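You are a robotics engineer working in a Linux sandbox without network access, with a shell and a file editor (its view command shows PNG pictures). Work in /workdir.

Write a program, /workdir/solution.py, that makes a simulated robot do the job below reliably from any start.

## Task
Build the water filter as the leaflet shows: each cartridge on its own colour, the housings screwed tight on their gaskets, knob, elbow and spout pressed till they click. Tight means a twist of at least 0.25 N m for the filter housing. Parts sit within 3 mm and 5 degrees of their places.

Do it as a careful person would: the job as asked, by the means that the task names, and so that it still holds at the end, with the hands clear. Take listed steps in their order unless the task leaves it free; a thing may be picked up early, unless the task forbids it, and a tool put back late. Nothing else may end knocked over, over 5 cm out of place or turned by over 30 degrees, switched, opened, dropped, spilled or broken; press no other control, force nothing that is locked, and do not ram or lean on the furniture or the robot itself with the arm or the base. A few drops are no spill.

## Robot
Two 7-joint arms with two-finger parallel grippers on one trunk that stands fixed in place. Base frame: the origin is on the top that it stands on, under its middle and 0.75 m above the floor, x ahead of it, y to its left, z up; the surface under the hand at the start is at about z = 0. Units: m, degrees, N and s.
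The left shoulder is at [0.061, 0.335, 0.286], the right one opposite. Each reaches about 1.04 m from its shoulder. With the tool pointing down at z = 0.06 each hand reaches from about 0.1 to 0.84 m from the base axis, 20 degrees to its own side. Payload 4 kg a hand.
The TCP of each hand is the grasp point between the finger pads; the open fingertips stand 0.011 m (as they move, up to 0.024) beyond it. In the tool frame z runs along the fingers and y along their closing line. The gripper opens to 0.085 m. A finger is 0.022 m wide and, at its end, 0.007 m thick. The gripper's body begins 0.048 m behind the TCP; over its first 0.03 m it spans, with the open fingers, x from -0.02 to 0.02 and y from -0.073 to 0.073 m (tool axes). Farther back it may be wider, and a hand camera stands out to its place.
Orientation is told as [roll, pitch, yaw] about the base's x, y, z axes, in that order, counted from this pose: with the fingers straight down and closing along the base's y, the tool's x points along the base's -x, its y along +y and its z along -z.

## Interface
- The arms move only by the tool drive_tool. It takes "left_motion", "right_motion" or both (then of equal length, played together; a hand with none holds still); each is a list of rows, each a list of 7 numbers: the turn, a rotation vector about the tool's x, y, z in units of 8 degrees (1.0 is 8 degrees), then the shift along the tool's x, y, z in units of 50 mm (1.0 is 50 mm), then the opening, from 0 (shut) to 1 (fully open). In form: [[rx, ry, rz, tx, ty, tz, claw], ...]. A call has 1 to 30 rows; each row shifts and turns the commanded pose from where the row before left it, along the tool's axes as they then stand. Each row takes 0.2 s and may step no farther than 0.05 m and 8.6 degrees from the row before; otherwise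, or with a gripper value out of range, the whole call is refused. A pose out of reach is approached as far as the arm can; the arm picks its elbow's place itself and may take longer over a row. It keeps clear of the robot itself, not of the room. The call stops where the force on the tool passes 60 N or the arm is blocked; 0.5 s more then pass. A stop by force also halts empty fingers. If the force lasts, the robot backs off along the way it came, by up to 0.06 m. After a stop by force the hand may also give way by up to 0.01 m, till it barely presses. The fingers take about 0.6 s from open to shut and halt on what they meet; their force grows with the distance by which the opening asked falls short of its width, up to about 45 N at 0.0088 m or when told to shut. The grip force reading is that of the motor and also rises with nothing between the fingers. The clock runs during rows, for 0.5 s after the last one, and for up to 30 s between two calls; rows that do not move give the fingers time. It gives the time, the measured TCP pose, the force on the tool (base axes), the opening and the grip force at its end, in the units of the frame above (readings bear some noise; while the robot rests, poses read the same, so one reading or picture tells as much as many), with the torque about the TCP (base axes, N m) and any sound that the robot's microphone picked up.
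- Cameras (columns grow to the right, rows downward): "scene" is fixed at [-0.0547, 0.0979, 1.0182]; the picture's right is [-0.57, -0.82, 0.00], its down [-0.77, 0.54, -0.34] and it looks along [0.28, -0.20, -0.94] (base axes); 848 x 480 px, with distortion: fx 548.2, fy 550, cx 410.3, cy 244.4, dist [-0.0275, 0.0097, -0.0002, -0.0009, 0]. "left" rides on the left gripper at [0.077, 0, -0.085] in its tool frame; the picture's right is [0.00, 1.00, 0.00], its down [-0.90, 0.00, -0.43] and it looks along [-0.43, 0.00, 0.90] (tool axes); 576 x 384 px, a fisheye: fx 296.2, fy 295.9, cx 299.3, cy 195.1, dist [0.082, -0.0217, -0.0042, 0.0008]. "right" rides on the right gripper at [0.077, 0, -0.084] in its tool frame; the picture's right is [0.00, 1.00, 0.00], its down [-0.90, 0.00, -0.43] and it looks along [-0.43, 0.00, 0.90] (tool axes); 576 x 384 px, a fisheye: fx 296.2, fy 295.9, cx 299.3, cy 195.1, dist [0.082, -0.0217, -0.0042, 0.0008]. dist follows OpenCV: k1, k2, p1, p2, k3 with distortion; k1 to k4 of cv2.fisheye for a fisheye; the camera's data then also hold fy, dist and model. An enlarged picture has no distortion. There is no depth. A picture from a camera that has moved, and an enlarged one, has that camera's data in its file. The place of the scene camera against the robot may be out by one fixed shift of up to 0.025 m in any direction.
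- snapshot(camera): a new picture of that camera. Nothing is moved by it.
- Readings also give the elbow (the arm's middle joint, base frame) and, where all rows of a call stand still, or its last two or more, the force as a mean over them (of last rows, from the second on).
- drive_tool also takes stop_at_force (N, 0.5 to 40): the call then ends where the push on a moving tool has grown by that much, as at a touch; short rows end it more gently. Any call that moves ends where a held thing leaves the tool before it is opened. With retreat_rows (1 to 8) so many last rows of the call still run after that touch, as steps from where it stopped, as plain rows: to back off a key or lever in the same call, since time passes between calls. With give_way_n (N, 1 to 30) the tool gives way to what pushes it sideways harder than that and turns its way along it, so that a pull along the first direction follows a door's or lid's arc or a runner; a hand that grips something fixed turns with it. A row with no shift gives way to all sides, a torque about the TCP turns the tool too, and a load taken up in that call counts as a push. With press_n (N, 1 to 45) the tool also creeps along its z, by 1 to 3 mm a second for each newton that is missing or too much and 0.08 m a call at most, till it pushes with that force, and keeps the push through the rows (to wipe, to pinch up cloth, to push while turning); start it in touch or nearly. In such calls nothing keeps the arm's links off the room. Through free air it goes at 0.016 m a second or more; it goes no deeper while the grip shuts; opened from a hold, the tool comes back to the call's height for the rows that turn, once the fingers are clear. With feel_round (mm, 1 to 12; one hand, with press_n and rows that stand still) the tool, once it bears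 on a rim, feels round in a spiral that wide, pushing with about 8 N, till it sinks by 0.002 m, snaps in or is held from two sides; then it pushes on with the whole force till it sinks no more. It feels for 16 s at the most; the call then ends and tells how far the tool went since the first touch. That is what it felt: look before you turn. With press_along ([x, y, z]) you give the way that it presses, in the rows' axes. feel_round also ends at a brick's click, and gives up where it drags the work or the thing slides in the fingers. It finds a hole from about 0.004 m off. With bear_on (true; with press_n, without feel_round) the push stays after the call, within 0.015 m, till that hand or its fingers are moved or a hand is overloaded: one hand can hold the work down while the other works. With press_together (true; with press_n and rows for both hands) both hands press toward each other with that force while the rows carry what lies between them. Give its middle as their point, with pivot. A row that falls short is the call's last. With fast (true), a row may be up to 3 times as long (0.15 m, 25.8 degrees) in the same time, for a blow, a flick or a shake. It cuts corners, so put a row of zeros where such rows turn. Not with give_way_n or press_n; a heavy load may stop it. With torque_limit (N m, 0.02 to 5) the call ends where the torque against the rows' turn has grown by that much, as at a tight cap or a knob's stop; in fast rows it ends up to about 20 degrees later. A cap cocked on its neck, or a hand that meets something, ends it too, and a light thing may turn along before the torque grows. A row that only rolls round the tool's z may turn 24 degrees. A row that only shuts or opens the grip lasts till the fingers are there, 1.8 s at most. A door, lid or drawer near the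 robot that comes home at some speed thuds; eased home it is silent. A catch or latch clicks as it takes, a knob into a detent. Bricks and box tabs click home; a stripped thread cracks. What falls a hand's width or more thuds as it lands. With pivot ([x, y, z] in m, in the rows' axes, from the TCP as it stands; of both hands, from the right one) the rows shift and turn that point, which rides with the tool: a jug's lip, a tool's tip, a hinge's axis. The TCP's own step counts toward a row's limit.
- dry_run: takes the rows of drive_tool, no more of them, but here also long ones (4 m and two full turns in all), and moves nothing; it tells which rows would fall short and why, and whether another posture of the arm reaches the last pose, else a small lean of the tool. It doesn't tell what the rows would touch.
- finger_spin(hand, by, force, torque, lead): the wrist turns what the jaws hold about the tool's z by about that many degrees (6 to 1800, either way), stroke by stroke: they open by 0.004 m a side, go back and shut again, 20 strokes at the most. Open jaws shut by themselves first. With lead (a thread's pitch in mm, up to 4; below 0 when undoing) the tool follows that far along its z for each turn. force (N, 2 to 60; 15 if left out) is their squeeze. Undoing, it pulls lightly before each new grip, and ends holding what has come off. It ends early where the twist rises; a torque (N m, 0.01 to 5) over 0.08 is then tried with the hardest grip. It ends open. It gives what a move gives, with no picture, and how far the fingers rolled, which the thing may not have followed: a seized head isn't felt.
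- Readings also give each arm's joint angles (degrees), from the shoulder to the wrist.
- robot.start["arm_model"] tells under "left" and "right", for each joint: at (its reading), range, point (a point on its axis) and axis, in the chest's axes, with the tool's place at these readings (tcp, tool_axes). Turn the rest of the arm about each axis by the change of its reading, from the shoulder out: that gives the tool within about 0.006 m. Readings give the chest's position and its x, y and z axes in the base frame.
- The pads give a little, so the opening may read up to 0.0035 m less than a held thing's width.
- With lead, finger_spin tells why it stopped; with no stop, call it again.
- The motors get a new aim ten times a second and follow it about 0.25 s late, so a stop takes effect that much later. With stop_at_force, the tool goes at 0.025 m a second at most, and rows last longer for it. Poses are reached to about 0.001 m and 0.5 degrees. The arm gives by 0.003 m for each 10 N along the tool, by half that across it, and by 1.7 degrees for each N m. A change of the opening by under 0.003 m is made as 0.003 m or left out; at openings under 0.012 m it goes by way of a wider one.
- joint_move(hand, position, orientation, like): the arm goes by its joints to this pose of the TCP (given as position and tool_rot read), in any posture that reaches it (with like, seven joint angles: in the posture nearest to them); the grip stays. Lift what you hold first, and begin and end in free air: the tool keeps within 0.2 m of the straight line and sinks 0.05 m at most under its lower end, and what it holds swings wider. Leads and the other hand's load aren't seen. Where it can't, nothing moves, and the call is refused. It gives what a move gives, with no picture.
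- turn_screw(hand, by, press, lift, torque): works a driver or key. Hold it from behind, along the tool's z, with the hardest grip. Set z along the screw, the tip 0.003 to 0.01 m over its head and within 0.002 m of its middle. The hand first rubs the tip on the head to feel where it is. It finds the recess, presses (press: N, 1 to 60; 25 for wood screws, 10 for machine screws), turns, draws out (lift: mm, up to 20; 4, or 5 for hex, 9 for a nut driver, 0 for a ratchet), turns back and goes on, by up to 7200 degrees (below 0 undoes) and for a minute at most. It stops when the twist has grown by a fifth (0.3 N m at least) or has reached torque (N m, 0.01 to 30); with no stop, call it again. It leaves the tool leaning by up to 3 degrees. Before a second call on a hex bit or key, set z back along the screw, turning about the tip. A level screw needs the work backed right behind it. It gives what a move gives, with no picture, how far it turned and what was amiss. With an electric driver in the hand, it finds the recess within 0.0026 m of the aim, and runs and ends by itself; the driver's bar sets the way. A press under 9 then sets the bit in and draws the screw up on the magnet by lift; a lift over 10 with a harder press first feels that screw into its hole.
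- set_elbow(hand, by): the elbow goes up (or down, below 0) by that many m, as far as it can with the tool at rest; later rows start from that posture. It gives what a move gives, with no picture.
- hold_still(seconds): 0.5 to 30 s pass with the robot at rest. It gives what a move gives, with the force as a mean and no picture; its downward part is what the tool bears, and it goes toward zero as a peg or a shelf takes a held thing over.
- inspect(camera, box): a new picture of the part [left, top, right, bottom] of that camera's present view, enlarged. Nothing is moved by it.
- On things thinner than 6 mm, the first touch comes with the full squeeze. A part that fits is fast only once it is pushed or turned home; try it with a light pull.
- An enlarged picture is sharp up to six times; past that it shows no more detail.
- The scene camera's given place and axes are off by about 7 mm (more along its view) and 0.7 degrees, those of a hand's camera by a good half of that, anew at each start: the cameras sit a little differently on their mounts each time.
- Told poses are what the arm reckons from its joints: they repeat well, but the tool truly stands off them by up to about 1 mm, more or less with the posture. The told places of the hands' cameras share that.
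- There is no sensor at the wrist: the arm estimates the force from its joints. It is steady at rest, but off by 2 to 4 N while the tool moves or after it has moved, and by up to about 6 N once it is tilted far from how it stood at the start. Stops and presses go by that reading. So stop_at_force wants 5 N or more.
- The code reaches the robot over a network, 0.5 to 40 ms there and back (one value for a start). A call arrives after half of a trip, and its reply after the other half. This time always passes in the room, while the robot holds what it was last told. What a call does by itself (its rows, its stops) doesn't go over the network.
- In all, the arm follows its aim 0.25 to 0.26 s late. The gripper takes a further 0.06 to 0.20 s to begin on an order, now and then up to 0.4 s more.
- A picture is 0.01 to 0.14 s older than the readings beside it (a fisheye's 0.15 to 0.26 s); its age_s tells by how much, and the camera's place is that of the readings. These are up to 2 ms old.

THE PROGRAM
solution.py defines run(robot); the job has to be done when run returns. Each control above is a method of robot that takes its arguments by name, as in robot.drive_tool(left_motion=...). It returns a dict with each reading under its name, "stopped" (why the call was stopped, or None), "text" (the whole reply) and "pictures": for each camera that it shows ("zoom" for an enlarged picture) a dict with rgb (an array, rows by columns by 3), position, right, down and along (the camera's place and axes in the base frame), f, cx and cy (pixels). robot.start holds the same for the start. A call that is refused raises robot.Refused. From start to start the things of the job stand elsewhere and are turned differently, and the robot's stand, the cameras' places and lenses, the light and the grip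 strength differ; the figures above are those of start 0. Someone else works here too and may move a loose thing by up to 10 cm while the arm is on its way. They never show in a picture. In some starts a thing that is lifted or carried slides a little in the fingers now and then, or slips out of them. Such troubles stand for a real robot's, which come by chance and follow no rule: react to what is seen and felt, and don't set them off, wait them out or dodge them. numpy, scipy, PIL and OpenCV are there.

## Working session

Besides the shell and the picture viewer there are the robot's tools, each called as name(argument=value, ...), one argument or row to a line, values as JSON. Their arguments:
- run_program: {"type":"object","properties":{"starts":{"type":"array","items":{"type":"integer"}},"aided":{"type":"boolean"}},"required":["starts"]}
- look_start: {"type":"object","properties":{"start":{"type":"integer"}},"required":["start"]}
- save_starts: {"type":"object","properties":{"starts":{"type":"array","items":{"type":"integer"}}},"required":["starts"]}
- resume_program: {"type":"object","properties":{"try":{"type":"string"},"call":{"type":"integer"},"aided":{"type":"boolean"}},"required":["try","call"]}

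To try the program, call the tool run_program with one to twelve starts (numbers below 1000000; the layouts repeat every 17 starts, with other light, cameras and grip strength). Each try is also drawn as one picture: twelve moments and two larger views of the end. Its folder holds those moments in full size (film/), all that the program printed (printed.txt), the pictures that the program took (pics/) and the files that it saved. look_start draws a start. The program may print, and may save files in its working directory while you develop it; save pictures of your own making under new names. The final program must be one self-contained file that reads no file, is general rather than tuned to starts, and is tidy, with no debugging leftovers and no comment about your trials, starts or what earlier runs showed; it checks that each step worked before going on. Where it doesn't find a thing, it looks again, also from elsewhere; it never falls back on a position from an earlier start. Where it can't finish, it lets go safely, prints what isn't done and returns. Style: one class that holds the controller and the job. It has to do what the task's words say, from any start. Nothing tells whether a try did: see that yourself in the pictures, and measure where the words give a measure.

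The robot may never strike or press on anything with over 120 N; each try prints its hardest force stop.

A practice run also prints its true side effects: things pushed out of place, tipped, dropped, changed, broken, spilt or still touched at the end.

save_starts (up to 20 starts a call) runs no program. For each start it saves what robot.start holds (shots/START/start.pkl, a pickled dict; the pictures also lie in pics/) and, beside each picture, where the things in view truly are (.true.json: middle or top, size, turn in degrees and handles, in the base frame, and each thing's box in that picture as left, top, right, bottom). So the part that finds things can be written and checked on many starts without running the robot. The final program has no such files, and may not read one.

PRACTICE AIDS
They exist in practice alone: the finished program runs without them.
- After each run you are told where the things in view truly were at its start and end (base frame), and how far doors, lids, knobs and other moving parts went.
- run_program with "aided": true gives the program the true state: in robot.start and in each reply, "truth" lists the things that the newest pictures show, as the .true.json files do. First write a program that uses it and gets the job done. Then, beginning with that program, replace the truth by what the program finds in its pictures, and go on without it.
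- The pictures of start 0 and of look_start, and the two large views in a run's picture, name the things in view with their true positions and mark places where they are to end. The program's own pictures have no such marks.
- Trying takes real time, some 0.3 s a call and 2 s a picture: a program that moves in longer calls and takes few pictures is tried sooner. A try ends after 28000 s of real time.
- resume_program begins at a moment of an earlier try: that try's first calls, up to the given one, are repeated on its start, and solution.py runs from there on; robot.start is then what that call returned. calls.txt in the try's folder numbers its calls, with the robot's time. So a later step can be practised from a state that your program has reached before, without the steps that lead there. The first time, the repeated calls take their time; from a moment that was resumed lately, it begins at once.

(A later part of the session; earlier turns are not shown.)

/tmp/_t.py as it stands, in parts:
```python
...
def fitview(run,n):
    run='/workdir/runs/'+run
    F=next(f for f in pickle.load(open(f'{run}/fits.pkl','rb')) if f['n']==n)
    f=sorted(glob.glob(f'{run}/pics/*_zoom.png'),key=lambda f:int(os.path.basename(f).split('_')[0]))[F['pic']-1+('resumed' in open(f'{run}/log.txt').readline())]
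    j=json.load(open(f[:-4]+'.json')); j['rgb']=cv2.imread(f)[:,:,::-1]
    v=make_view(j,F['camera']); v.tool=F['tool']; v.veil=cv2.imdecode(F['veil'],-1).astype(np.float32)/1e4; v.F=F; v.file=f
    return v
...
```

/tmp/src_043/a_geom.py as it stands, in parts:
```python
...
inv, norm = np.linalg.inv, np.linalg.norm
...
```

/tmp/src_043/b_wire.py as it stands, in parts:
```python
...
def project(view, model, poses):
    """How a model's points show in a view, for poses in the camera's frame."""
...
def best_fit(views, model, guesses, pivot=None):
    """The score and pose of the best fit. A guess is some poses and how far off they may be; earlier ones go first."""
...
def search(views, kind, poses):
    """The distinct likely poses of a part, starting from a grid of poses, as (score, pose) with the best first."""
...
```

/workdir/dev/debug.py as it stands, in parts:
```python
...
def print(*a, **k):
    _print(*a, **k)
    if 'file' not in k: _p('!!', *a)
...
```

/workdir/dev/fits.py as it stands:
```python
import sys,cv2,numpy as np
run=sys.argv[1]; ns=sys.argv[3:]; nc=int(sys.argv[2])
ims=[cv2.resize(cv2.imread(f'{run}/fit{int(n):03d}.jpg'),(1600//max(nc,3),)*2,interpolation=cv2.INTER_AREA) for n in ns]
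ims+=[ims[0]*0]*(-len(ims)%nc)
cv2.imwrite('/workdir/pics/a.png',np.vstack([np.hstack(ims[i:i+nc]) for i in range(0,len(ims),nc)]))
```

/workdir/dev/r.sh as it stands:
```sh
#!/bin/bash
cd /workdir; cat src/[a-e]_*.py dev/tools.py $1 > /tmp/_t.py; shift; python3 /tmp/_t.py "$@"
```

View /workdir/runs/043_start117/film.png

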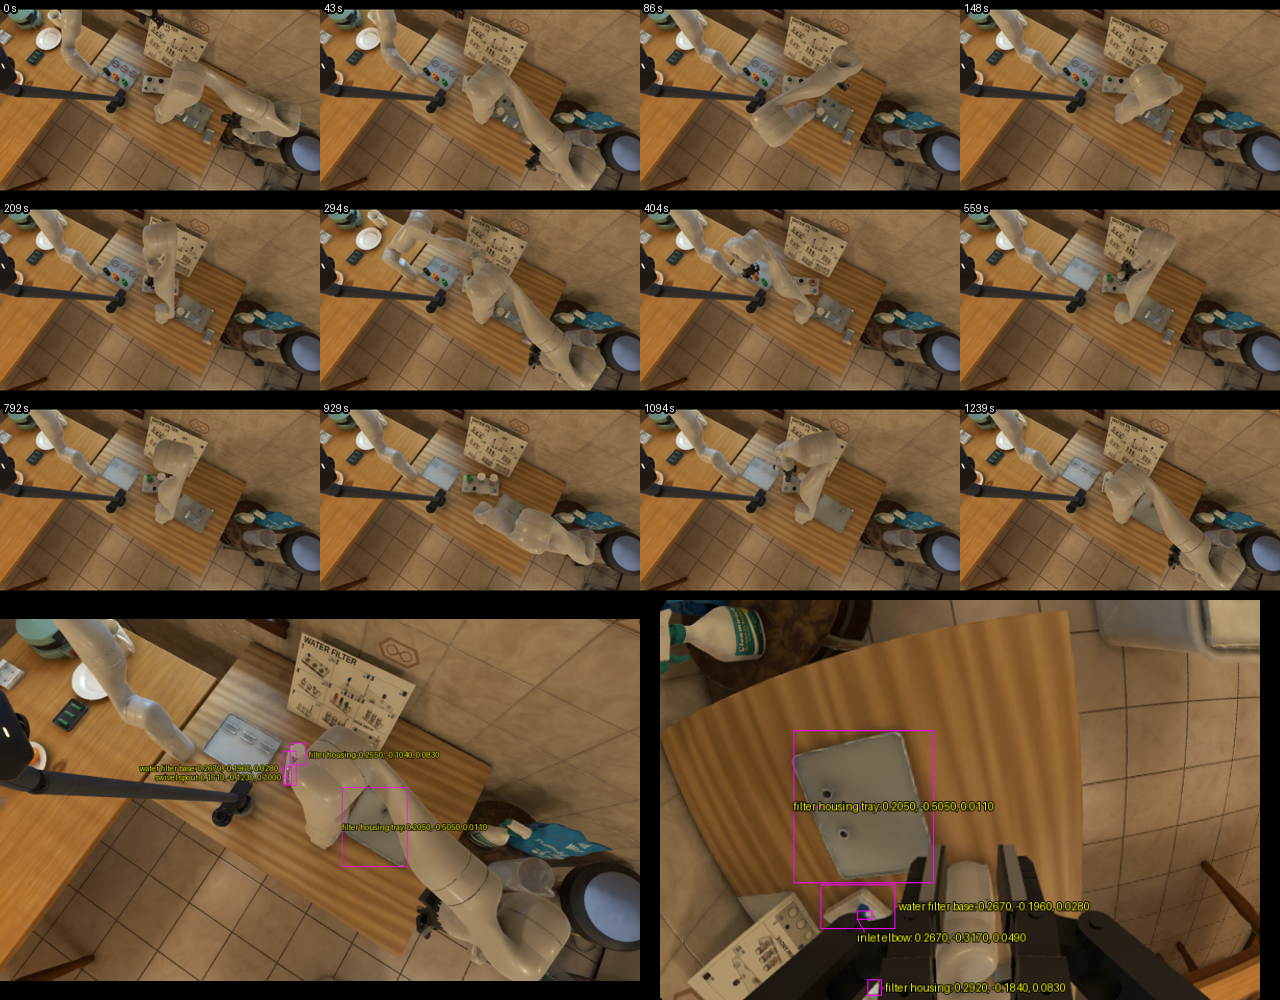

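```bash
cd /workdir; grep "examine" runs/043_start117/log.txt | tail -7 | cut -c1-100; awk '$1>=607 && $1<=648' runs/043_start113/log.txt | cut -c1-330; echo; awk '$1>=243 && $1<=256' runs/043_start120/log.txt | cut -c1-230; python3 dev/fits.py runs/043_start113 3 73 75 76 107 109 110
```

```text
 568.7    examine #82 0.48 (0.2 -0.0 42.3|0.1 0.2 -0.0) lean 0.2 False
 713.6    examine #86 0.56 (-0.2 0.4 32.5|0.1 -0.0 0.0) lean 0.1 True
 766.4    examine #94 0.52 (0.1 0.2 42.4|0.7 0.1 -0.0) lean 0.7 False
 914.1    examine #98 0.50 (-0.4 0.7 32.6|-0.0 -0.1 0.0) lean 0.1 True
1008.3    examine #115 0.53 (0.1 0.1 40.8|0.2 -0.1 0.0) lean 0.3 False
1159.5    examine #119 0.65 (-0.5 -0.1 32.6|0.0 -0.0 0.0) lean 0.0 True
1231.1    examine #129 0.39 (-0.8 0.0 30.9|0.0 0.8 1.4) lean 0.8 True
 607.8       . d r 6 [411.7, -308.1, 103.1] F [1.5, 1.9, -0.9] T -0.16 w 0.0556 q [0, 26] 20 
 607.8   insert
 609.7       . d r 5 [411.8, -308.4, 220.4] F [-0.3, 2.0, 2.3] T -0.1 w 0.0556 q [-1, 27] 
 611.5       . j r 0 [310.9, -211.8, 220.0] F [-0.6, -0.4, 0.5] T -0.07 w 0.0556 q [-3, 4] 
 612.2       . d r 1 [311.8, -212.9, 207.6] F [-0.2, 0.2, 0.1] T 0.03 w 0.0556 q [-3, 4] 
 613.2    load #72 0.45 True d (0.1 -0.1 0.1|-0.0 0.2 0.0)
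 613.2    follow base #73 0.59 True d (-0.1 0.2 0.0|-0.0 -0.0 -0.0)
 615.1       . d r 1 [311.0, -212.2, 207.4] F [0.3, 0.4, 0.8] T -0.02 w 0.0556 q [-3, 4] 
 615.1       . settled (-0.2 -0.1 0.4|-0.0 -0.1 0.1)
 619.1       . d r 17 [310.8, -211.7, 124.9] F [-1.1, 0.7, 3.3] T 0.15 w 0.0556 q [-1, 4] 8 
 620.1    load #74 0.46 True d (-0.1 0.0 -0.0|-0.0 -0.1 0.0)
 620.1    follow base #75 0.65 True d (8.8 4.1 -0.2|-0.0 -0.0 -0.0)
 621.8       . d r 1 [318.4, -208.5, 125.2] F [-3.1, -1.7, 1.7] T 0.01 w 0.0556 q [-1, 4] 
 622.5       . d r 1 [318.5, -208.9, 125.1] F [-5.2, -2.4, 1.3] T 0.04 w 0.0556 q [-1, 5] 
 623.2       . d r 1 [319.1, -208.5, 124.9] F [-6.6, -3.0, 3.3] T 0.04 w 0.0556 q [-1, 4] 
 623.2       . settled (-1.0 -0.2 0.8|0.1 -0.6 0.2)
 626.2       . d r 12 [321.2, -207.8, 117.9] F [-0.8, 1.5, 2.1] T 0.2 w 0.0556 q [-1, 4] 7 row 12 (right hand): touch
 643.4       . d r 2 [319.5, -208.9, 112.6] F [-2.3, -1.1, 12.0] T -0.11 w 0.0552 q [-1, 4] 10 4  the right tool went since the first touch: [-0.0018, -0.0011, -0.005]
 645.5       . d r 3 [319.5, -209.0, 112.6] F [0.1, 0.2, 2.0] T -0.07 w 0.0693 q [-1, 4] 
 646.6       . d r 3 [320.0, -208.7, 140.2] F [0.5, 0.9, 2.2] T -0.07 w 0.0693 q [-2, 5] 
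 647.6    follow base #76 0.52 True d (-0.0 0.0 0.0|0.0 -0.0 0.0)
 647.6    forget housing [ 0.3176 -0.2097  0.0891]
 647.6 !! housing: the housing doesn't show on its seat
 647.6   find_base

 243.2       . d l 3 [266.6, 48.8, 52.8] F [2.8, 1.4, 1.3] T 0.05 w 0.0124 q [-1, 65] 
 244.2    follow gasket #19 0.66 True d (-0.1 1.1 1.2|0.1 0.2 0.0)
 245.7       . d l 1 [266.5, 50.4, 53.7] F [3.0, 3.0, 1.2] T 0.02 w 0.0124 q [-1, 65] 
 246.4       . d l 1 [265.3, 49.7, 55.0] F [1.9, 2.2, 1.2] T 0.02 w 0.0124 q [-1, 65] 
 247.1       . d l 1 [266.2, 50.0, 53.9] F [0.4, 3.9, 1.4] T 0.01 w 0.0124 q [-2, 66] 
 247.1       . settled (-0.2 -0.2 0.4|-0.0 0.3 0.2)
 248.8       . d l 4 [265.8, 49.9, 36.5] F [1.8, -0.2, -0.1] T 0.03 w 0.0124 q [-1, 64] 8 
 249.8    follow gasket #20 0.70 True d (0.0 0.1 0.2|-0.1 -0.2 -0.0)
 249.8       . settled (0.0 0.1 -0.3|-0.2 -0.1 -0.2)
 251.8       . d l 3 [265.8, 50.0, 36.3] F [1.5, 0.6, 4.9] T 0.0 w 0.0124 q [-1, 64] 6 
 253.1       . d l 3 [266.4, 49.5, 34.3] F [0.4, 2.6, 1.2] T 0.0 w 0.0041 q [-1, 65] row 3 (left hand): the held thing left the tool; the commanded pose is now the measured one
 254.2       . d l 3 [266.4, 49.5, 34.4] F [0.8, 2.6, 1.9] T 0.03 w 0.0127 q [-1, 65] 
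 254.2    forget gasket [0.2878 0.0374 0.0132]
 254.2 !! gasket: the fingers missed it
 254.2   find_base
 255.5       . d l 3 [266.2, 49.7, 99.8] F [3.1, 0.1, -0.7] T -0.05 w 0.0127 q [-2, 64] 
```

View /workdir/pics/a.png

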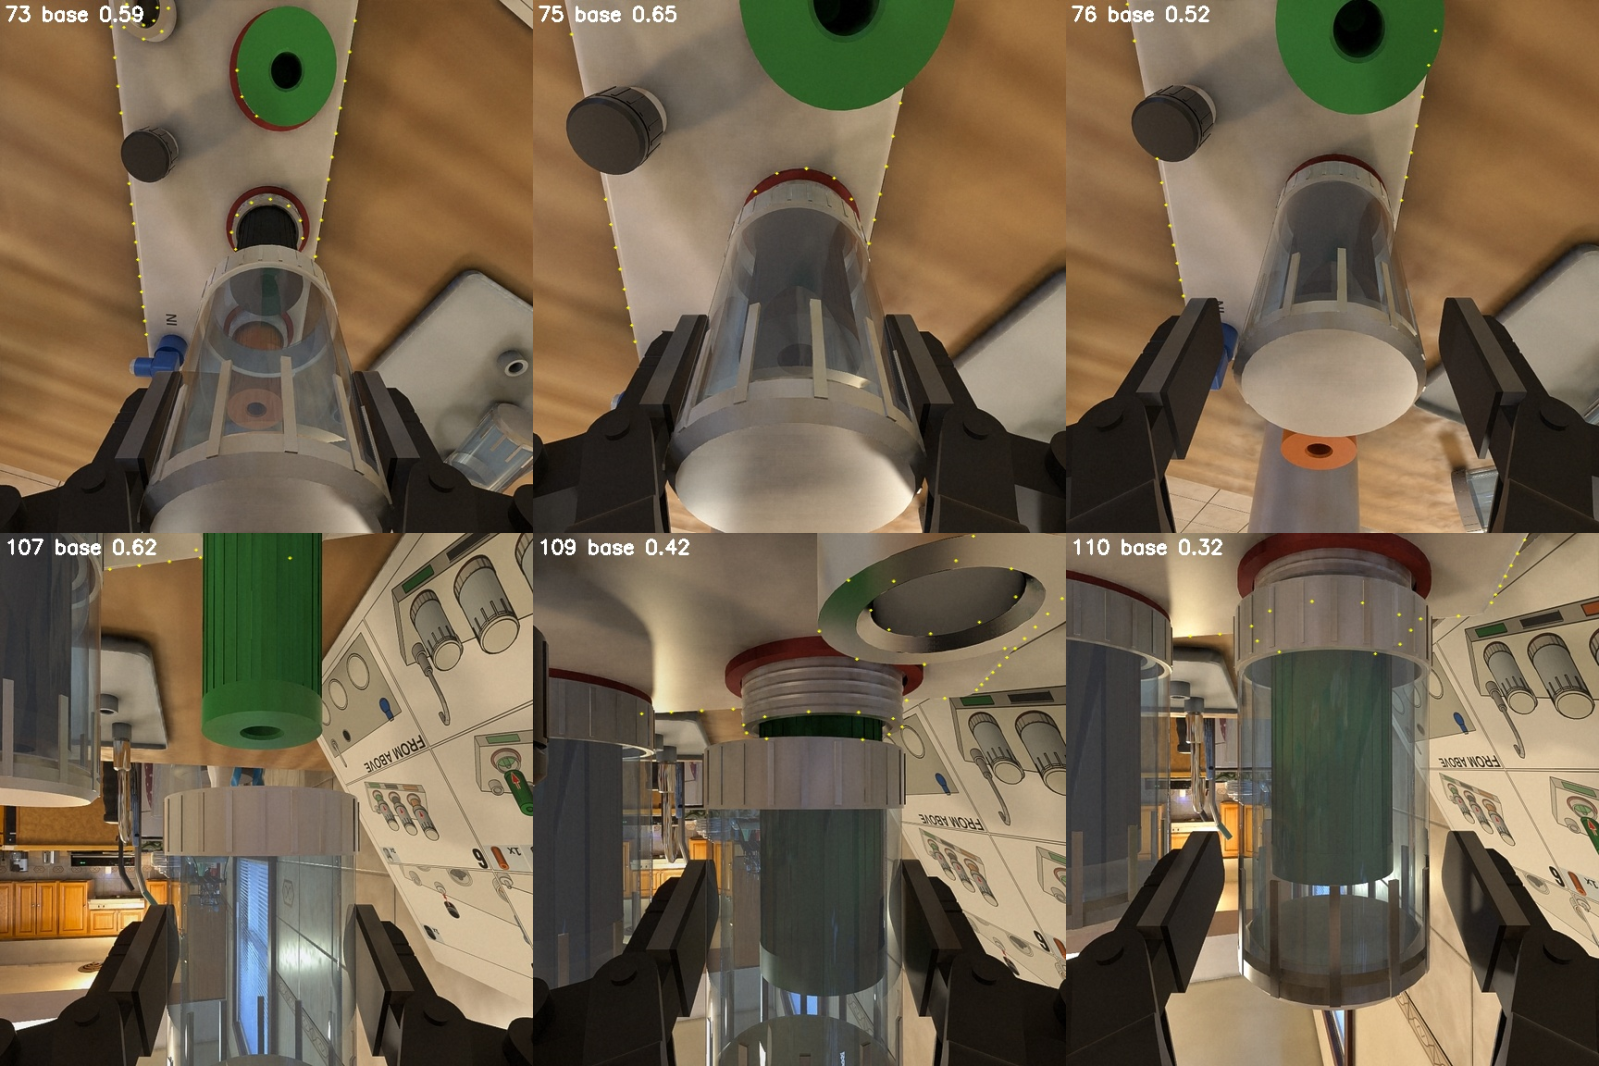

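```bash
cd /workdir; awk '$1>=647.6 && $1<=662' runs/043_start113/log.txt | cut -c1-150; cat > /tmp/a1.py <<'P'
import re
for run in sorted(glob.glob('/workdir/runs/043*')+glob.glob('/workdir/runs/037*')):
    run=os.path.basename(run); L=[(int(m[1]),float(m[2]),np.array([float(x) for x in m[3].split()]),l) for l in open(f'/workdir/runs/{run}/log.txt') if (m:=re.search(r'follow base #(\d+) (\S+) True d \((.*?)\|',l))]
    for i,(n,s,d,l) in enumerate(L):
        if norm(d[:2])>2.5:
            v=fitview(run,n); F=v.F; model=F['model'].astype(float)
            tight=best_fit([v],model,[(F['prior'],(0.001,0.001,0.0003,0.1,0.1,0.5))])[0]
            seen=project(v,model,inv(v.camera)@F['prior']).seen.sum()
            if s>tight+.05: print(run,n,'d',d[:2],'seen',seen,'tight %.2f wide %.2f'%(tight,s),'gain pts %.1f'%((s-tight)*seen),'next',[q[2][:2].tolist() for q in L[i+1:i+3]])
P
timeout 280 dev/r.sh /tmp/a1.py 2>&1 | cut -c1-170
```

```text
 647.6    follow base #76 0.52 True d (-0.0 0.0 0.0|0.0 -0.0 0.0)
 647.6    forget housing [ 0.3176 -0.2097  0.0891]
 647.6 !! housing: the housing doesn't show on its seat
 647.6   find_base
 652.1       . j r 0 [310.5, -528.5, 253.2] F [1.1, 3.2, 3.5] T -0.04 w 0.0693 q [0, 4] 
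 655.4       . j r 0 [-0.6, -629.8, 380.5] F [1.9, 0.2, 2.3] T -0.14 w 0.0693 q [6, 2] 
 659.5       . j l 0 [300.7, -171.6, 340.6] F [1.4, 0.7, 0.9] T -0.07 w 0.0496 q [-2, -1] 
 661.0       . d l 3 [300.9, -171.4, 340.7] F [1.4, 0.9, 1.0] T -0.08 w 0.0853 q [-2, -1] 
 662.0    follow base #78 0.00 False d (0.0 0.0 0.0|0.0 -0.0 -0.0)
Traceback (most recent call last):
  File "/tmp/_t.py", line 1855, in <module>
    v=fitview(run,n); F=v.F; model=F['model'].astype(float)
  File "/tmp/_t.py", line 1845, in fitview
    F=next(f for f in pickle.load(open(f'{run}/fits.pkl','rb')) if f['n']==n)
                                  ~~~~^^^^^^^^^^^^^^^^^^^^^^^^
FileNotFoundError: [Errno 2] No such file or directory: '/workdir/runs/037_start86/fits.pkl'
```

```bash
cd /workdir; t=$(grep "!!" runs/043_start115/log.txt | awk '{print $1}'); grep -B14 -A22 "!!" runs/043_start115/log.txt | cut -c1-190; echo; grep -B12 -A3 "!!" runs/043_start119/log.txt | cut -c1-170
```

```text
 701.7       . d r 1 [255.5, -370.5, 140.9] F [2.1, -1.5, -0.3] T -0.09 w 0.0691 q [1, -3] 
 701.7       . settled (-0.7 0.3 0.4|-0.0 -0.0 0.1)
 704.8       . d r 13 [256.5, -369.8, 77.7] F [2.0, -1.2, 0.0] T 0.13 w 0.0691 q [1, -2] 8 
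 705.8    follow housing #84 0.49 True d (0.4 0.1 0.6|0.1 0.1 0.0)
 706.9       . d r 1 [256.1, -370.7, 78.9] F [2.2, -0.7, -1.2] T 0.1 w 0.0691 q [1, -1] 
 707.6       . d r 1 [258.0, -370.5, 78.9] F [2.4, -0.6, -2.1] T 0.17 w 0.0691 q [1, -2] 
 708.3       . d r 1 [255.4, -370.6, 78.5] F [3.2, 0.0, -1.9] T 0.08 w 0.0691 q [1, -2] 
 708.3       . settled (-1.1 0.6 0.6|-0.1 0.1 0.1)
 709.8       . d r 3 [255.4, -370.4, 78.6] F [3.6, 0.2, -2.8] T 0.09 w 0.0559 q [1, -2] 
 711.5       . d r 6 [256.2, -370.6, 108.9] F [2.0, 0.7, -1.4] T -0.02 w 0.0559 q [1, -2] 20 
 711.5   insert
 714.0       . d r 6 [255.7, -370.3, 239.4] F [0.9, 0.1, -2.8] T 0.09 w 0.0373 q [2, -4] row 6 (right hand): the held thing left the tool; the commanded pose is now the measured one heard: t
 714.0    forget housing [ 0.2524 -0.3691  0.2147]
 715.7       . d r 3 [255.7, -370.3, 239.4] F [0.9, 0.1, -2.7] T 0.09 w 0.0697 q [2, -4] 
 715.7 !! housing: it slipped out of the fingers
 715.7   find_base
 720.3       . j r 0 [-0.2, -629.7, 380.1] F [-0.4, -1.0, -1.3] T -0.08 w 0.0697 q [19, 1] 
 723.9       . j l 0 [404.4, -126.7, 331.6] F [-3.2, -0.7, 3.0] T -0.1 w 0.0127 q [-2, 0] 
 725.6       . d l 3 [404.5, -126.5, 332.4] F [-1.1, -0.1, 3.5] T -0.22 w 0.0853 q [-2, 0] 
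 726.6    follow base #85 0.68 True d (-0.1 0.2 0.0|-0.0 0.0 -0.2)
 731.1       . j l 0 [459.5, 420.3, 420.3] F [-2.7, -0.6, 2.8] T -0.12 w 0.0853 q [1, 3] 
 735.0       . j r 0 [235.3, -366.6, 339.5] F [-0.7, -1.4, -2.3] T 0.18 w 0.0697 q [0, 0] 
 736.5       . d r 3 [235.3, -366.6, 339.5] F [-0.7, -1.5, -2.2] T 0.18 w 0.0853 q [0, 0] 
 737.5    follow tray #86 0.59 True d (1.6 3.1 -0.1|-0.0 -0.0 -0.1)
 737.5   found housing [ 0.2505 -0.3622  0.0517] lean 0 0.50  pic 68
 742.3       . j r 0 [249.3, -292.5, 225.6] F [2.1, -2.6, -0.9] T 0.14 w 0.0853 q [-1, 1] 
 745.9       . j r 0 [249.6, -432.0, 225.7] F [0.8, -0.2, -1.2] T 0.04 w 0.0853 q [2, 0] 
 746.9    locate #91 0.00 True [ 0.2509 -0.3625  0.0542] lean 0 d (0.4 -0.4 2.4|0.0 -0.1 0.0)
 746.9   plan housing right cost 0.8 tilt 23 w 0.055 [ 0.2509 -0.3625  0.0542] lean 0 
 751.6       . j r 0 [256.3, -363.0, 141.9] F [1.6, -0.9, -1.4] T 0.05 w 0.0853 q [0, 0] 
 753.0       . d r 3 [256.3, -363.0, 141.8] F [1.5, -0.9, -1.4] T 0.05 w 0.0691 q [0, 0] 
 754.0    follow housing #92 0.58 True d (-0.6 0.3 -0.7|0.0 -0.1 0.0)
 755.1       . d r 1 [254.3, -363.7, 141.1] F [1.6, -0.6, -0.5] T -0.02 w 0.0691 q [0, 0] 
 755.8       . d r 1 [255.0, -362.5, 140.7] F [1.8, -0.6, -0.6] T 0.0 w 0.0691 q [0, 0] 
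 756.5       . d r 1 [254.4, -363.2, 141.5] F [1.5, 0.0, -0.4] T 0.21 w 0.0691 q [0, 0] 
 756.5       . settled (-0.6 0.2 -0.1|0.3 0.2 0.3)
 759.0       . d r 10 [255.3, -363.4, 96.7] F [3.4, -0.3, 1.7] T 0.16 w 0.0691 q [0, 0] 8 

 932.5 INSTALL housing
 932.5   plan housing left cost 6.0 tilt 27 w 0.055 [ 0.289  -0.4393  0.0309] lean 89 
 934.9       . d l 2 [254.6, -128.8, 200.3] F [-0.7, -1.2, -0.8] T -0.04 w 0.0696 q [-3, -54] 
 937.2       . j l 0 [258.1, -416.7, 199.4] F [-0.6, -0.1, -1.0] T -0.07 w 0.0696 q [1, -55] 
 938.5       . d l 4 [257.0, -416.9, 103.4] F [-0.9, -1.7, 0.0] T 0.0 w 0.0696 q [3, -59] 
 939.5    follow housing #95 0.49 True d (-0.8 0.1 0.7|0.1 0.2 -0.1)
 939.5       . settled (0.0 -0.1 0.4|-0.2 0.3 0.2)
 946.1       . d l 13 [257.0, -416.9, 46.2] F [-0.3, -0.6, 0.4] T 0.05 w 0.0696 q [-66, -89] 8 
 947.1    follow housing #96 0.56 True d (-0.5 -0.6 -0.3|-0.1 -0.2 0.0)
 948.1       . d l 1 [257.1, -417.1, 46.6] F [-0.4, -0.7, 0.3] T 0.06 w 0.0696 q [-66, -89] 
 948.9       . d l 1 [257.1, -417.1, 46.6] F [-0.3, -0.7, 0.1] T 0.06 w 0.0696 q [-66, -89] 
 949.6       . d l 1 [257.1, -417.1, 46.6] F [-0.2, -0.6, 0.1] T 0.06 w 0.0696 q [-66, -89] 
 949.6 !! housing: the left hand falls short
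 949.6   find_base
 951.0       . d l 3 [257.7, -417.9, 100.2] F [-2.1, -0.4, -1.2] T 0.03 w 0.0696 q [-69, -84] 
 952.3       . d l 4 [256.9, -416.0, 199.8] F [-0.7, -1.3, -1.1] T -0.05 w 0.0696 q [-72, -78] 
```

```bash
cd /workdir; wc -l src/*.py; grep -n "def " src/e_job.py; cat dev/mk.sh
```

```text
  198 src/a_geom.py
  293 src/b_wire.py
  267 src/c_parts.py
   36 src/d_space.py
  998 src/e_job.py
 1792 total
7:def leaflet_steps(base):
17:    def __init__(self, robot):
33:    def call(self, control, **arguments):
44:    def tool(self, hand):
48:    def rows(self, hand, rows, **options):
54:    def drive(self, hand, goal, step=0.025, **options):
62:    def settle(self, hand, goal, within=0.0007):
75:    def lower(self, hand, goal):
84:    def touch_down(self, hand, goal):
89:    def rise(self, hand, height):
92:    def push(self, hand):
95:    def ease(self, hand, limit):
101:    def set_fingers(self, hand, opening):
106:    def cross(self, hand, goal):
112:        def free(route, heights, lenient):
143:    def swing(self, hand, first, last):
161:    def park(self, hand):
165:    def travel(self, hand, goal):
171:    def relief(self, handled=None, at=None):
183:    def holder_at(self, pose):
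187:    def strain(self, hand, tools, width, relief):
208:    def cheapest(self, costs):
215:    def grasp_costs(self, thing, pose):
227:    def stops(self, thing, spots):
238:    def plan(self, thing, goal, spots=()):
256:    def blockers(self, plan, goal, spots=()):
258:        def gap(other):
261:        def in_the_way(*others):
269:    def choose(self, things, goal):
284:    def look(self, hand, centre, radius):
299:    def veiled(self, view, subject=None):
307:    def overlook(self, hand, spot, bearing=0, away=0.44, subject=None):
323:    def missing(self, kind):
326:    def loose(self, *kinds):
329:    def bare_spots(self):
344:    def places(self, low, high, step):
350:    def sightings(self, views, kind, rests, height=0):
357:    def note(self, kind, pose, view):
363:    def detect(self, views):
379:    def review(self, view):
390:    def recover(self, views, tour):
395:        def doubt(kind, pose):
410:    def locate(self, thing, view, strictness):
432:    def survey(self):
452:    def find_base(self, hand=None):
474:    def move_base(self, pose):
480:    def calibrate(self, hand):
495:        def place(unknowns):
512:    def follow(self, thing, view, reach=0.01, spin=10):
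525:    def follow_load(self, view):
544:    def forget(self, thing):
548:    def examine(self, thing, hand, seat):
568:    def holds(self, hand, width):
572:    def straddle(self, thing, hand, grasp, width):
578:        def check(*leeway):
602:    def back_off(self, hand, kind):
606:    def pick(self, plan):
630:    def drag(self, thing):
654:    def lift(self, height):
659:    def draw_out(self):
673:    def release(self):
678:    def best_spin(self, goal):
687:    def set_down(self, pose):
713:    def feel(self, hand):
718:    def offset(self, thing, seat):
722:    def insert(self, seat):
727:        def tool_at(height):
750:    def let_in(self, seat, tool_at):
755:        def outside():
766:    def hook(self, hand, rim, level):
775:    def press(self, hand, floor):
777:        def outcome():
789:    def push_home(self, thing, seat):
807:    def strip_down(self, thing, seat):
815:        def tools_at(height, aside=0):
836:    def screw(self, thing, seat, sense):
861:    def entered(self, thing, seat):
867:    def in_place(self, thing, seat):
872:    def askew(self, thing, seat):
875:    def seated(self, thing, seat):
880:    def stays(self, thing, seat):
887:    def candidates(self, kind, seat):
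897:    def attempt(self, kind, seat, troubled):
926:    def bring_home(self, thing, seat):
937:    def attach(self, thing, seat):
948:    def install(self, kind, seat):
961:    def prepare(self, hand):
970:    def withdraw(self):
984:    def build(self):
997:def run(robot):
#!/bin/bash
# dev/mk.sh final | [DROP="dict(elbow=1)"] [SEED=n] [FROM="run time"] [NSTEPS=n] dev/mk.sh [only kinds...]
cd /workdir
if [ "$1" = final ]; then cat src/[a-e]_*.py > solution.py; else (cat src/[a-e]_*.py dev/debug.py; echo "ONLY='$*'.split(); DROP=${DROP:-dict()}; SEED=${SEED:-0}; NSTEPS=${NSTEPS:-99}; TROUBLED=${TROUBLED:-0}; SKEW=${SKEW:-0}"
python3 - $FROM <<'P'
import sys,pickle,base64
if len(sys.argv)<3: print('STATE=None')
else:
    out={}
    for run,at in zip(sys.argv[1::2],sys.argv[2::2]):
        S=pickle.load(open(f'runs/{run}/states.pkl','rb')); t=min(S,key=lambda t:abs(t-float(at)))
        out[t]=base64.b64encode(S[t])
        L=[l.split() for l in open(f'runs/{run}/calls.txt') if l[0].isdigit()]
        print(run,'state at',t,'calls',[l for l in L if abs(float(l[1])-t)<.3],file=sys.stderr)
    print('STATE=%r'%out)
P
) > solution.py; fi
python3 -c "import runpy,os;os.chdir('/tmp');runpy.run_path('/workdir/solution.py')"
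```

```bash
cd /workdir; grep -n "def best_fit" -A32 src/b_wire.py; grep -n "def relief" -A32 src/e_job.py; grep -n "def follow" -A60 src/e_job.py; grep -n "def install" -A50 src/e_job.py
```

```text
249:def best_fit(views, model, guesses, pivot=None):
250-    """The score and pose of the best fit. A guess is some poses and how far off they may be; earlier ones go first."""
251-    best, need = (0, None), SHOWS
252-    if len(model) <= 8:
253-        return best
254-    pivot = model[:, :3].mean(0) if pivot is None else pivot
255-    for poses, spread in guesses:
256-        poses, wide = poses.reshape(-1, 4, 4), spread * (spread > FINE)
257-        for part, slack in ((1, 0.003), (0.3, 0.002), (0.1, 0.0012)) if wide.any() else [(0, 0.002)]:
258-            if part:
259-                poses = np.vstack([poses, scatter(poses, part * wide, pivot)])
260-            poses = poses[np.argsort(-match(views, model, poses, slack, share=0.3))[:40]]
261-        pose = refine(views, model, poses[0], np.minimum(spread, FINE), 0.002, pivot)
262-        score = match(views, model, pose, 0.001, share=0.3)[0]
263-        if score > need:
264-            best = score, pose
265-        need = max(best[0], SHOWS) + 0.08
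266-    return best
267-
268-
269-def search(views, kind, poses):
270-    """The distinct likely poses of a part, starting from a grid of poses, as (score, pose) with the best first."""
271-    model, sigma = outline(kind, poses[0]), (0.01, 0.01, *play(kind, poses[0]) * [1.5, 0.25, 0.25], 10)
272-    for test in kind.contrasts:
273-        poses = np.vstack([some[test(views, some) > 0.3] for some in np.array_split(poses, 1 + len(poses) // 150000)])
274-    for every, keep in ((7, 20000), (1, 1500)):
275-        poses = poses[np.argsort(-match(views, model[::every], poses, kind.step))[:keep]]
276-    found = []
277-    while len(poses) and len(found) < 14:
278-        pose = refine(views, model, poses[0], sigma, 1.2 * kind.step)
279-        found.append((likeness(views, kind, pose), pose))
280-        alike = poses[:, :3, 2 if kind.round else 1] @ poses[0, :3, 2 if kind.round else 1] > 0.8
281-        poses = poses[~(alike & (distance(poses, poses[0]) < 0.02))]
171:    def relief(self, handled=None, at=None):
172-        """Height maps of all but the handled thing, grown by each margin. A socket or holder at a pose is left out."""
173-        heights, holder = self.ground.copy(), at is not None and self.holder_at(at)
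174-        for thing in self.things:
175-            if thing is not handled and thing is not holder:
176-                points = body(thing.kind, thing.pose)
177-                if at is not None and (thing is self.base or thing.seat is not None):
178-                    points = points[norm(points[:, :2] - at[:2, 3], axis=1) > 0.026]
179-                np.maximum.at(heights, cells(points), points[:, 2])
180-        discs = (cv2.getStructuringElement(cv2.MORPH_ELLIPSE, (2 * round(size / CELL) + 1,) * 2) for size in MARGINS)
181-        return [cv2.dilate(heights, disc) + margin for disc, margin in zip(discs, MARGINS)]
182-
183-    def holder_at(self, pose):
184-        holders = self.loose(*HOLDERS.values()) if lean(pose) < 9 else ()
185-        return next((holder for holder in holders if distance(holder.pose, pose) < 0.01), None)
186-
187-    def strain(self, hand, tools, width, relief):
188-        """What it costs to come down on these tool poses; infinite if they are out of reach or blocked."""
189-        shape, tools = tools.shape[:-2], tools.reshape(-1, 4, 4)
190-        arm, other, tilt = self.arms[hand], HANDS[hand == "left"], 180 - lean(tools)
191-        line = np.linspace(*np.broadcast_arrays(arm.shoulder, [tools[:, :3, 3], apply(tools, -arm.links[2] * Z)]), 12)
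192-        apart = np.min([norm((line[:, end] - place)[..., :2], axis=-1).min(0) - gap for end, place, gap in (
193-            (0, self.arms[other].shoulder, 0.15), (0, RESTS[other][:3, 3], 0.2), (1, MAST, 0.09))], axis=0)
194-        cost = np.maximum(1 - apart / 0.08, 0) + (tilt / 40) ** 2 + 4 * abs(tools[:, 2, 1])
195-        cost[(apart < 0) | (tilt > 80) | (abs(tools[:, 2, 1]) > 0.55)] = np.inf
196-        cost[np.isfinite(cost)] += posture(arm, tools[np.isfinite(cost)])[0]
197-        for failed in self.failed_poses:
198-            alike = np.maximum((tools[:, :3, :3] * failed[:3, :3]).sum((1, 2)) - 2, 0)  # fades out over 60 degrees
199-            cost += 3 * alike * (norm(tools[:, :2, 3] - failed[:2, 3], axis=1) < 0.03)
200-        usable = np.isfinite(cost)
201-        points = apply(tools[usable], hand_cloud(width))
202-        under, lowest = cells(points), points[..., 2].min(-1)
203-        for heights, penalty in zip(relief, PENALTIES):
512:    def follow(self, thing, view, reach=0.01, spin=10):
513-        """Measures a resting thing afresh, and tells whether it shows within reach of where it was."""
514-        kind, wires = thing.kind, outline(thing.kind, thing.pose)
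515-        spin = 1 if kind.round and lean(thing.pose) < 30 else spin
516-        guesses = [(thing.pose, (0.001, 0.001, 0.0003, 0.1, 0.1, 0.5))] * (thing is self.base) + [
517-            (thing.pose, (reach, reach, *play(kind, thing.pose), spin))]
518-        wires = wires[in_picture(view, apply(thing.pose, wires[:, :3]))]
519-        score, pose = best_fit([self.veiled(view, thing)], wires, guesses)
520-        if score:
521-            thing.pose = pose
522-            self.move_base(self.base.pose)
523-        return score > 0
524-
525:    def follow_load(self, view):
526-        """Measures how the held thing sits in the fingers; it may have slid or swung between them."""
527-        thing, view = self.load, self.veiled(view, self.load)
528-        view.camera, points = self.mounts[thing.hand], np.vstack(thing.kind.pieces)
529-        pinch = points[norm(apply(thing.grip, points) - (fingertip(thing.width) - 0.008) * Z, axis=1).argmin()]
530-        sunk = shift(*np.outer(np.arange(-0.002, 0.021, 0.002), -view.tool[2, :3]).T) @ thing.grip
531-        if thing.kind is SPOUT and abs(thing.grip[1, 1]) > 0.5:  # with its gooseneck aside, it may also have rolled
532-            sunk = sunk[:, None] @ turn(Z, np.arange(-12, 13, 3))
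533-        if thing.kind is GASKET:
534-            guesses = [(thing.grip, (0.001, 0.0005, 0.0002, 4, 1.5, 2)),
535-                       (thing.grip, (0.01, 0.0005, 0.0002, 18, 18, 2))]
536-        else:
537-            guesses = [(thing.grip, (0.0005, 0.0005, 0.0005, 0.5, 1, 0.5)), (sunk, (0.001, 0.0005, 0.002, 1, 18, 1)),
538-                       (sunk, (0.008, 0.0005, 0.004, 1, 18, 1))]
539-        score, grip = best_fit([view], outline(thing.kind), guesses, pinch)
540-        if score:
541-            thing.grip, thing.pose = grip, view.tool @ grip
542-        return score > 0
543-
544-    def forget(self, thing):
545-        self.things = [other for other in self.things if other is not thing]
546-        self.lost.append(thing)
547-
548-    def examine(self, thing, hand, seat):
549-        """Looks at the base and at a part that was let go over a seat: in its socket, or else somewhere near."""
550-        kind = thing.kind
551-        view = self.look(hand, middle(kind, thing.pose), 0.07 + 0.3 * kind.top)
552-        self.follow(self.base, view, 0.018)
553-        homes = self.base.pose @ seat @ lifts(kind)
554-        if kind is GASKET:
555-            astray = homes[3:], (0.005, 0.005, 0.002, 26, 26, 4)
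556-        else:
557-            poses = shift(z=-self.offset(thing, seat)[2, 3]) @ lifts(kind) @ thing.pose
558-            astray = poses[:, None] @ turn(Z, np.arange(-30, 31, 3) * (not kind.round)), (0.002, 0.002, 0.002, 3, 3, 4)
559-        guesses = (homes, (0.0005, 0.0005, 0.002, 2, 2, 4)), astray
560-        score, pose = best_fit([self.veiled(view, thing)], kind.wires, guesses)
561-        if not score:
562-            self.forget(thing)
563-            raise RuntimeError(f"the {kind.name} doesn't show on its seat")
564-        thing.pose = pose
565-
566-    # ------------------------------------------------------------ handling
567-
568-    def holds(self, hand, width):
569-        slack = self.state[hand + "_gripper_width"] - width
570-        return -0.004 < slack < 0.003 and "left the tool" not in self.state["text"]
571-
572-    def straddle(self, thing, hand, grasp, width):
573-        """Brings the open fingers down round a thing, looking at it before and after."""
574-        kind, near = thing.kind, grasp @ shift(z=-thing.kind.standoff)
575-        top = body(kind, thing.pose)[:, 2].max()
576-        lift = shift(z=max(top + 0.015 - apply(thing.pose @ near, hand_cloud(width))[:, 2].min(), 0))
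577-
578-        def check(*leeway):
579-            if not self.follow(thing, self.look(hand, middle(kind, thing.pose), kind.radius + 0.02), *leeway):
580-                self.failed_poses.append(self.tool(hand))
581-                self.forget(thing)
582-                raise RuntimeError(f"the {kind.name} isn't where it was")
583-
584-        spin = 10
585-        if kind is SPOUT and lean(thing.pose) < 30:  # its heading shows best from high over its back
948:    def install(self, kind, seat):
949-        troubled = False
950-        for _ in range(16):
951-            try:
952-                if self.attempt(kind, seat, troubled):
953-                    return
954-            except self.troubles as trouble:
955-                print(f"{kind.name}: {trouble}")
956-                troubled = True
957-                if self.load:
958-                    self.load.goes += 1
959-        raise RuntimeError(f"the {kind.name} couldn't be fitted")
960-
961-    def prepare(self, hand):
962-        for _ in range(3):
963-            try:
964-                self.park(HANDS[hand == "left"])
965-                return self.calibrate(hand)
966-            except self.troubles as trouble:
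967-                print(f"{hand} camera: {trouble}")
968-        raise RuntimeError(f"the {hand} camera couldn't be set up")
969-
970-    def withdraw(self):
971-        """Puts back what is still held, or else puts it down where it is, and takes both hands clear."""
972-        with suppress(*self.troubles):
973-            if self.load:
974-                self.set_down(self.load.origin)
975-        with suppress(*self.troubles):
976-            if self.load:
977-                down = shift(z=-body(self.load.kind, self.load.pose)[:, 2].min())
978-                self.drive(self.load.hand, down @ self.tool(self.load.hand), step=0.005, stop_at_force=8)
979-                self.release()
980-        for hand in HANDS:
981-            with suppress(*self.troubles):
982-                self.park(hand)
983-
984-    def build(self):
985-        try:
986-            for hand in HANDS:
987-                self.prepare(hand)
988-            self.steps = leaflet_steps(self.base.pose)
989-            while self.steps:
990-                self.install(*self.steps[0])
991-                self.steps.pop(0)
992-        except self.troubles as trouble:
993-            print(f"Stopped, as {trouble}. Not done:", ", ".join(kind.name for kind, _ in self.steps))
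994-        self.withdraw()
995-
996-
997-def run(robot):
998-    FilterBuilder(robot).build()
```

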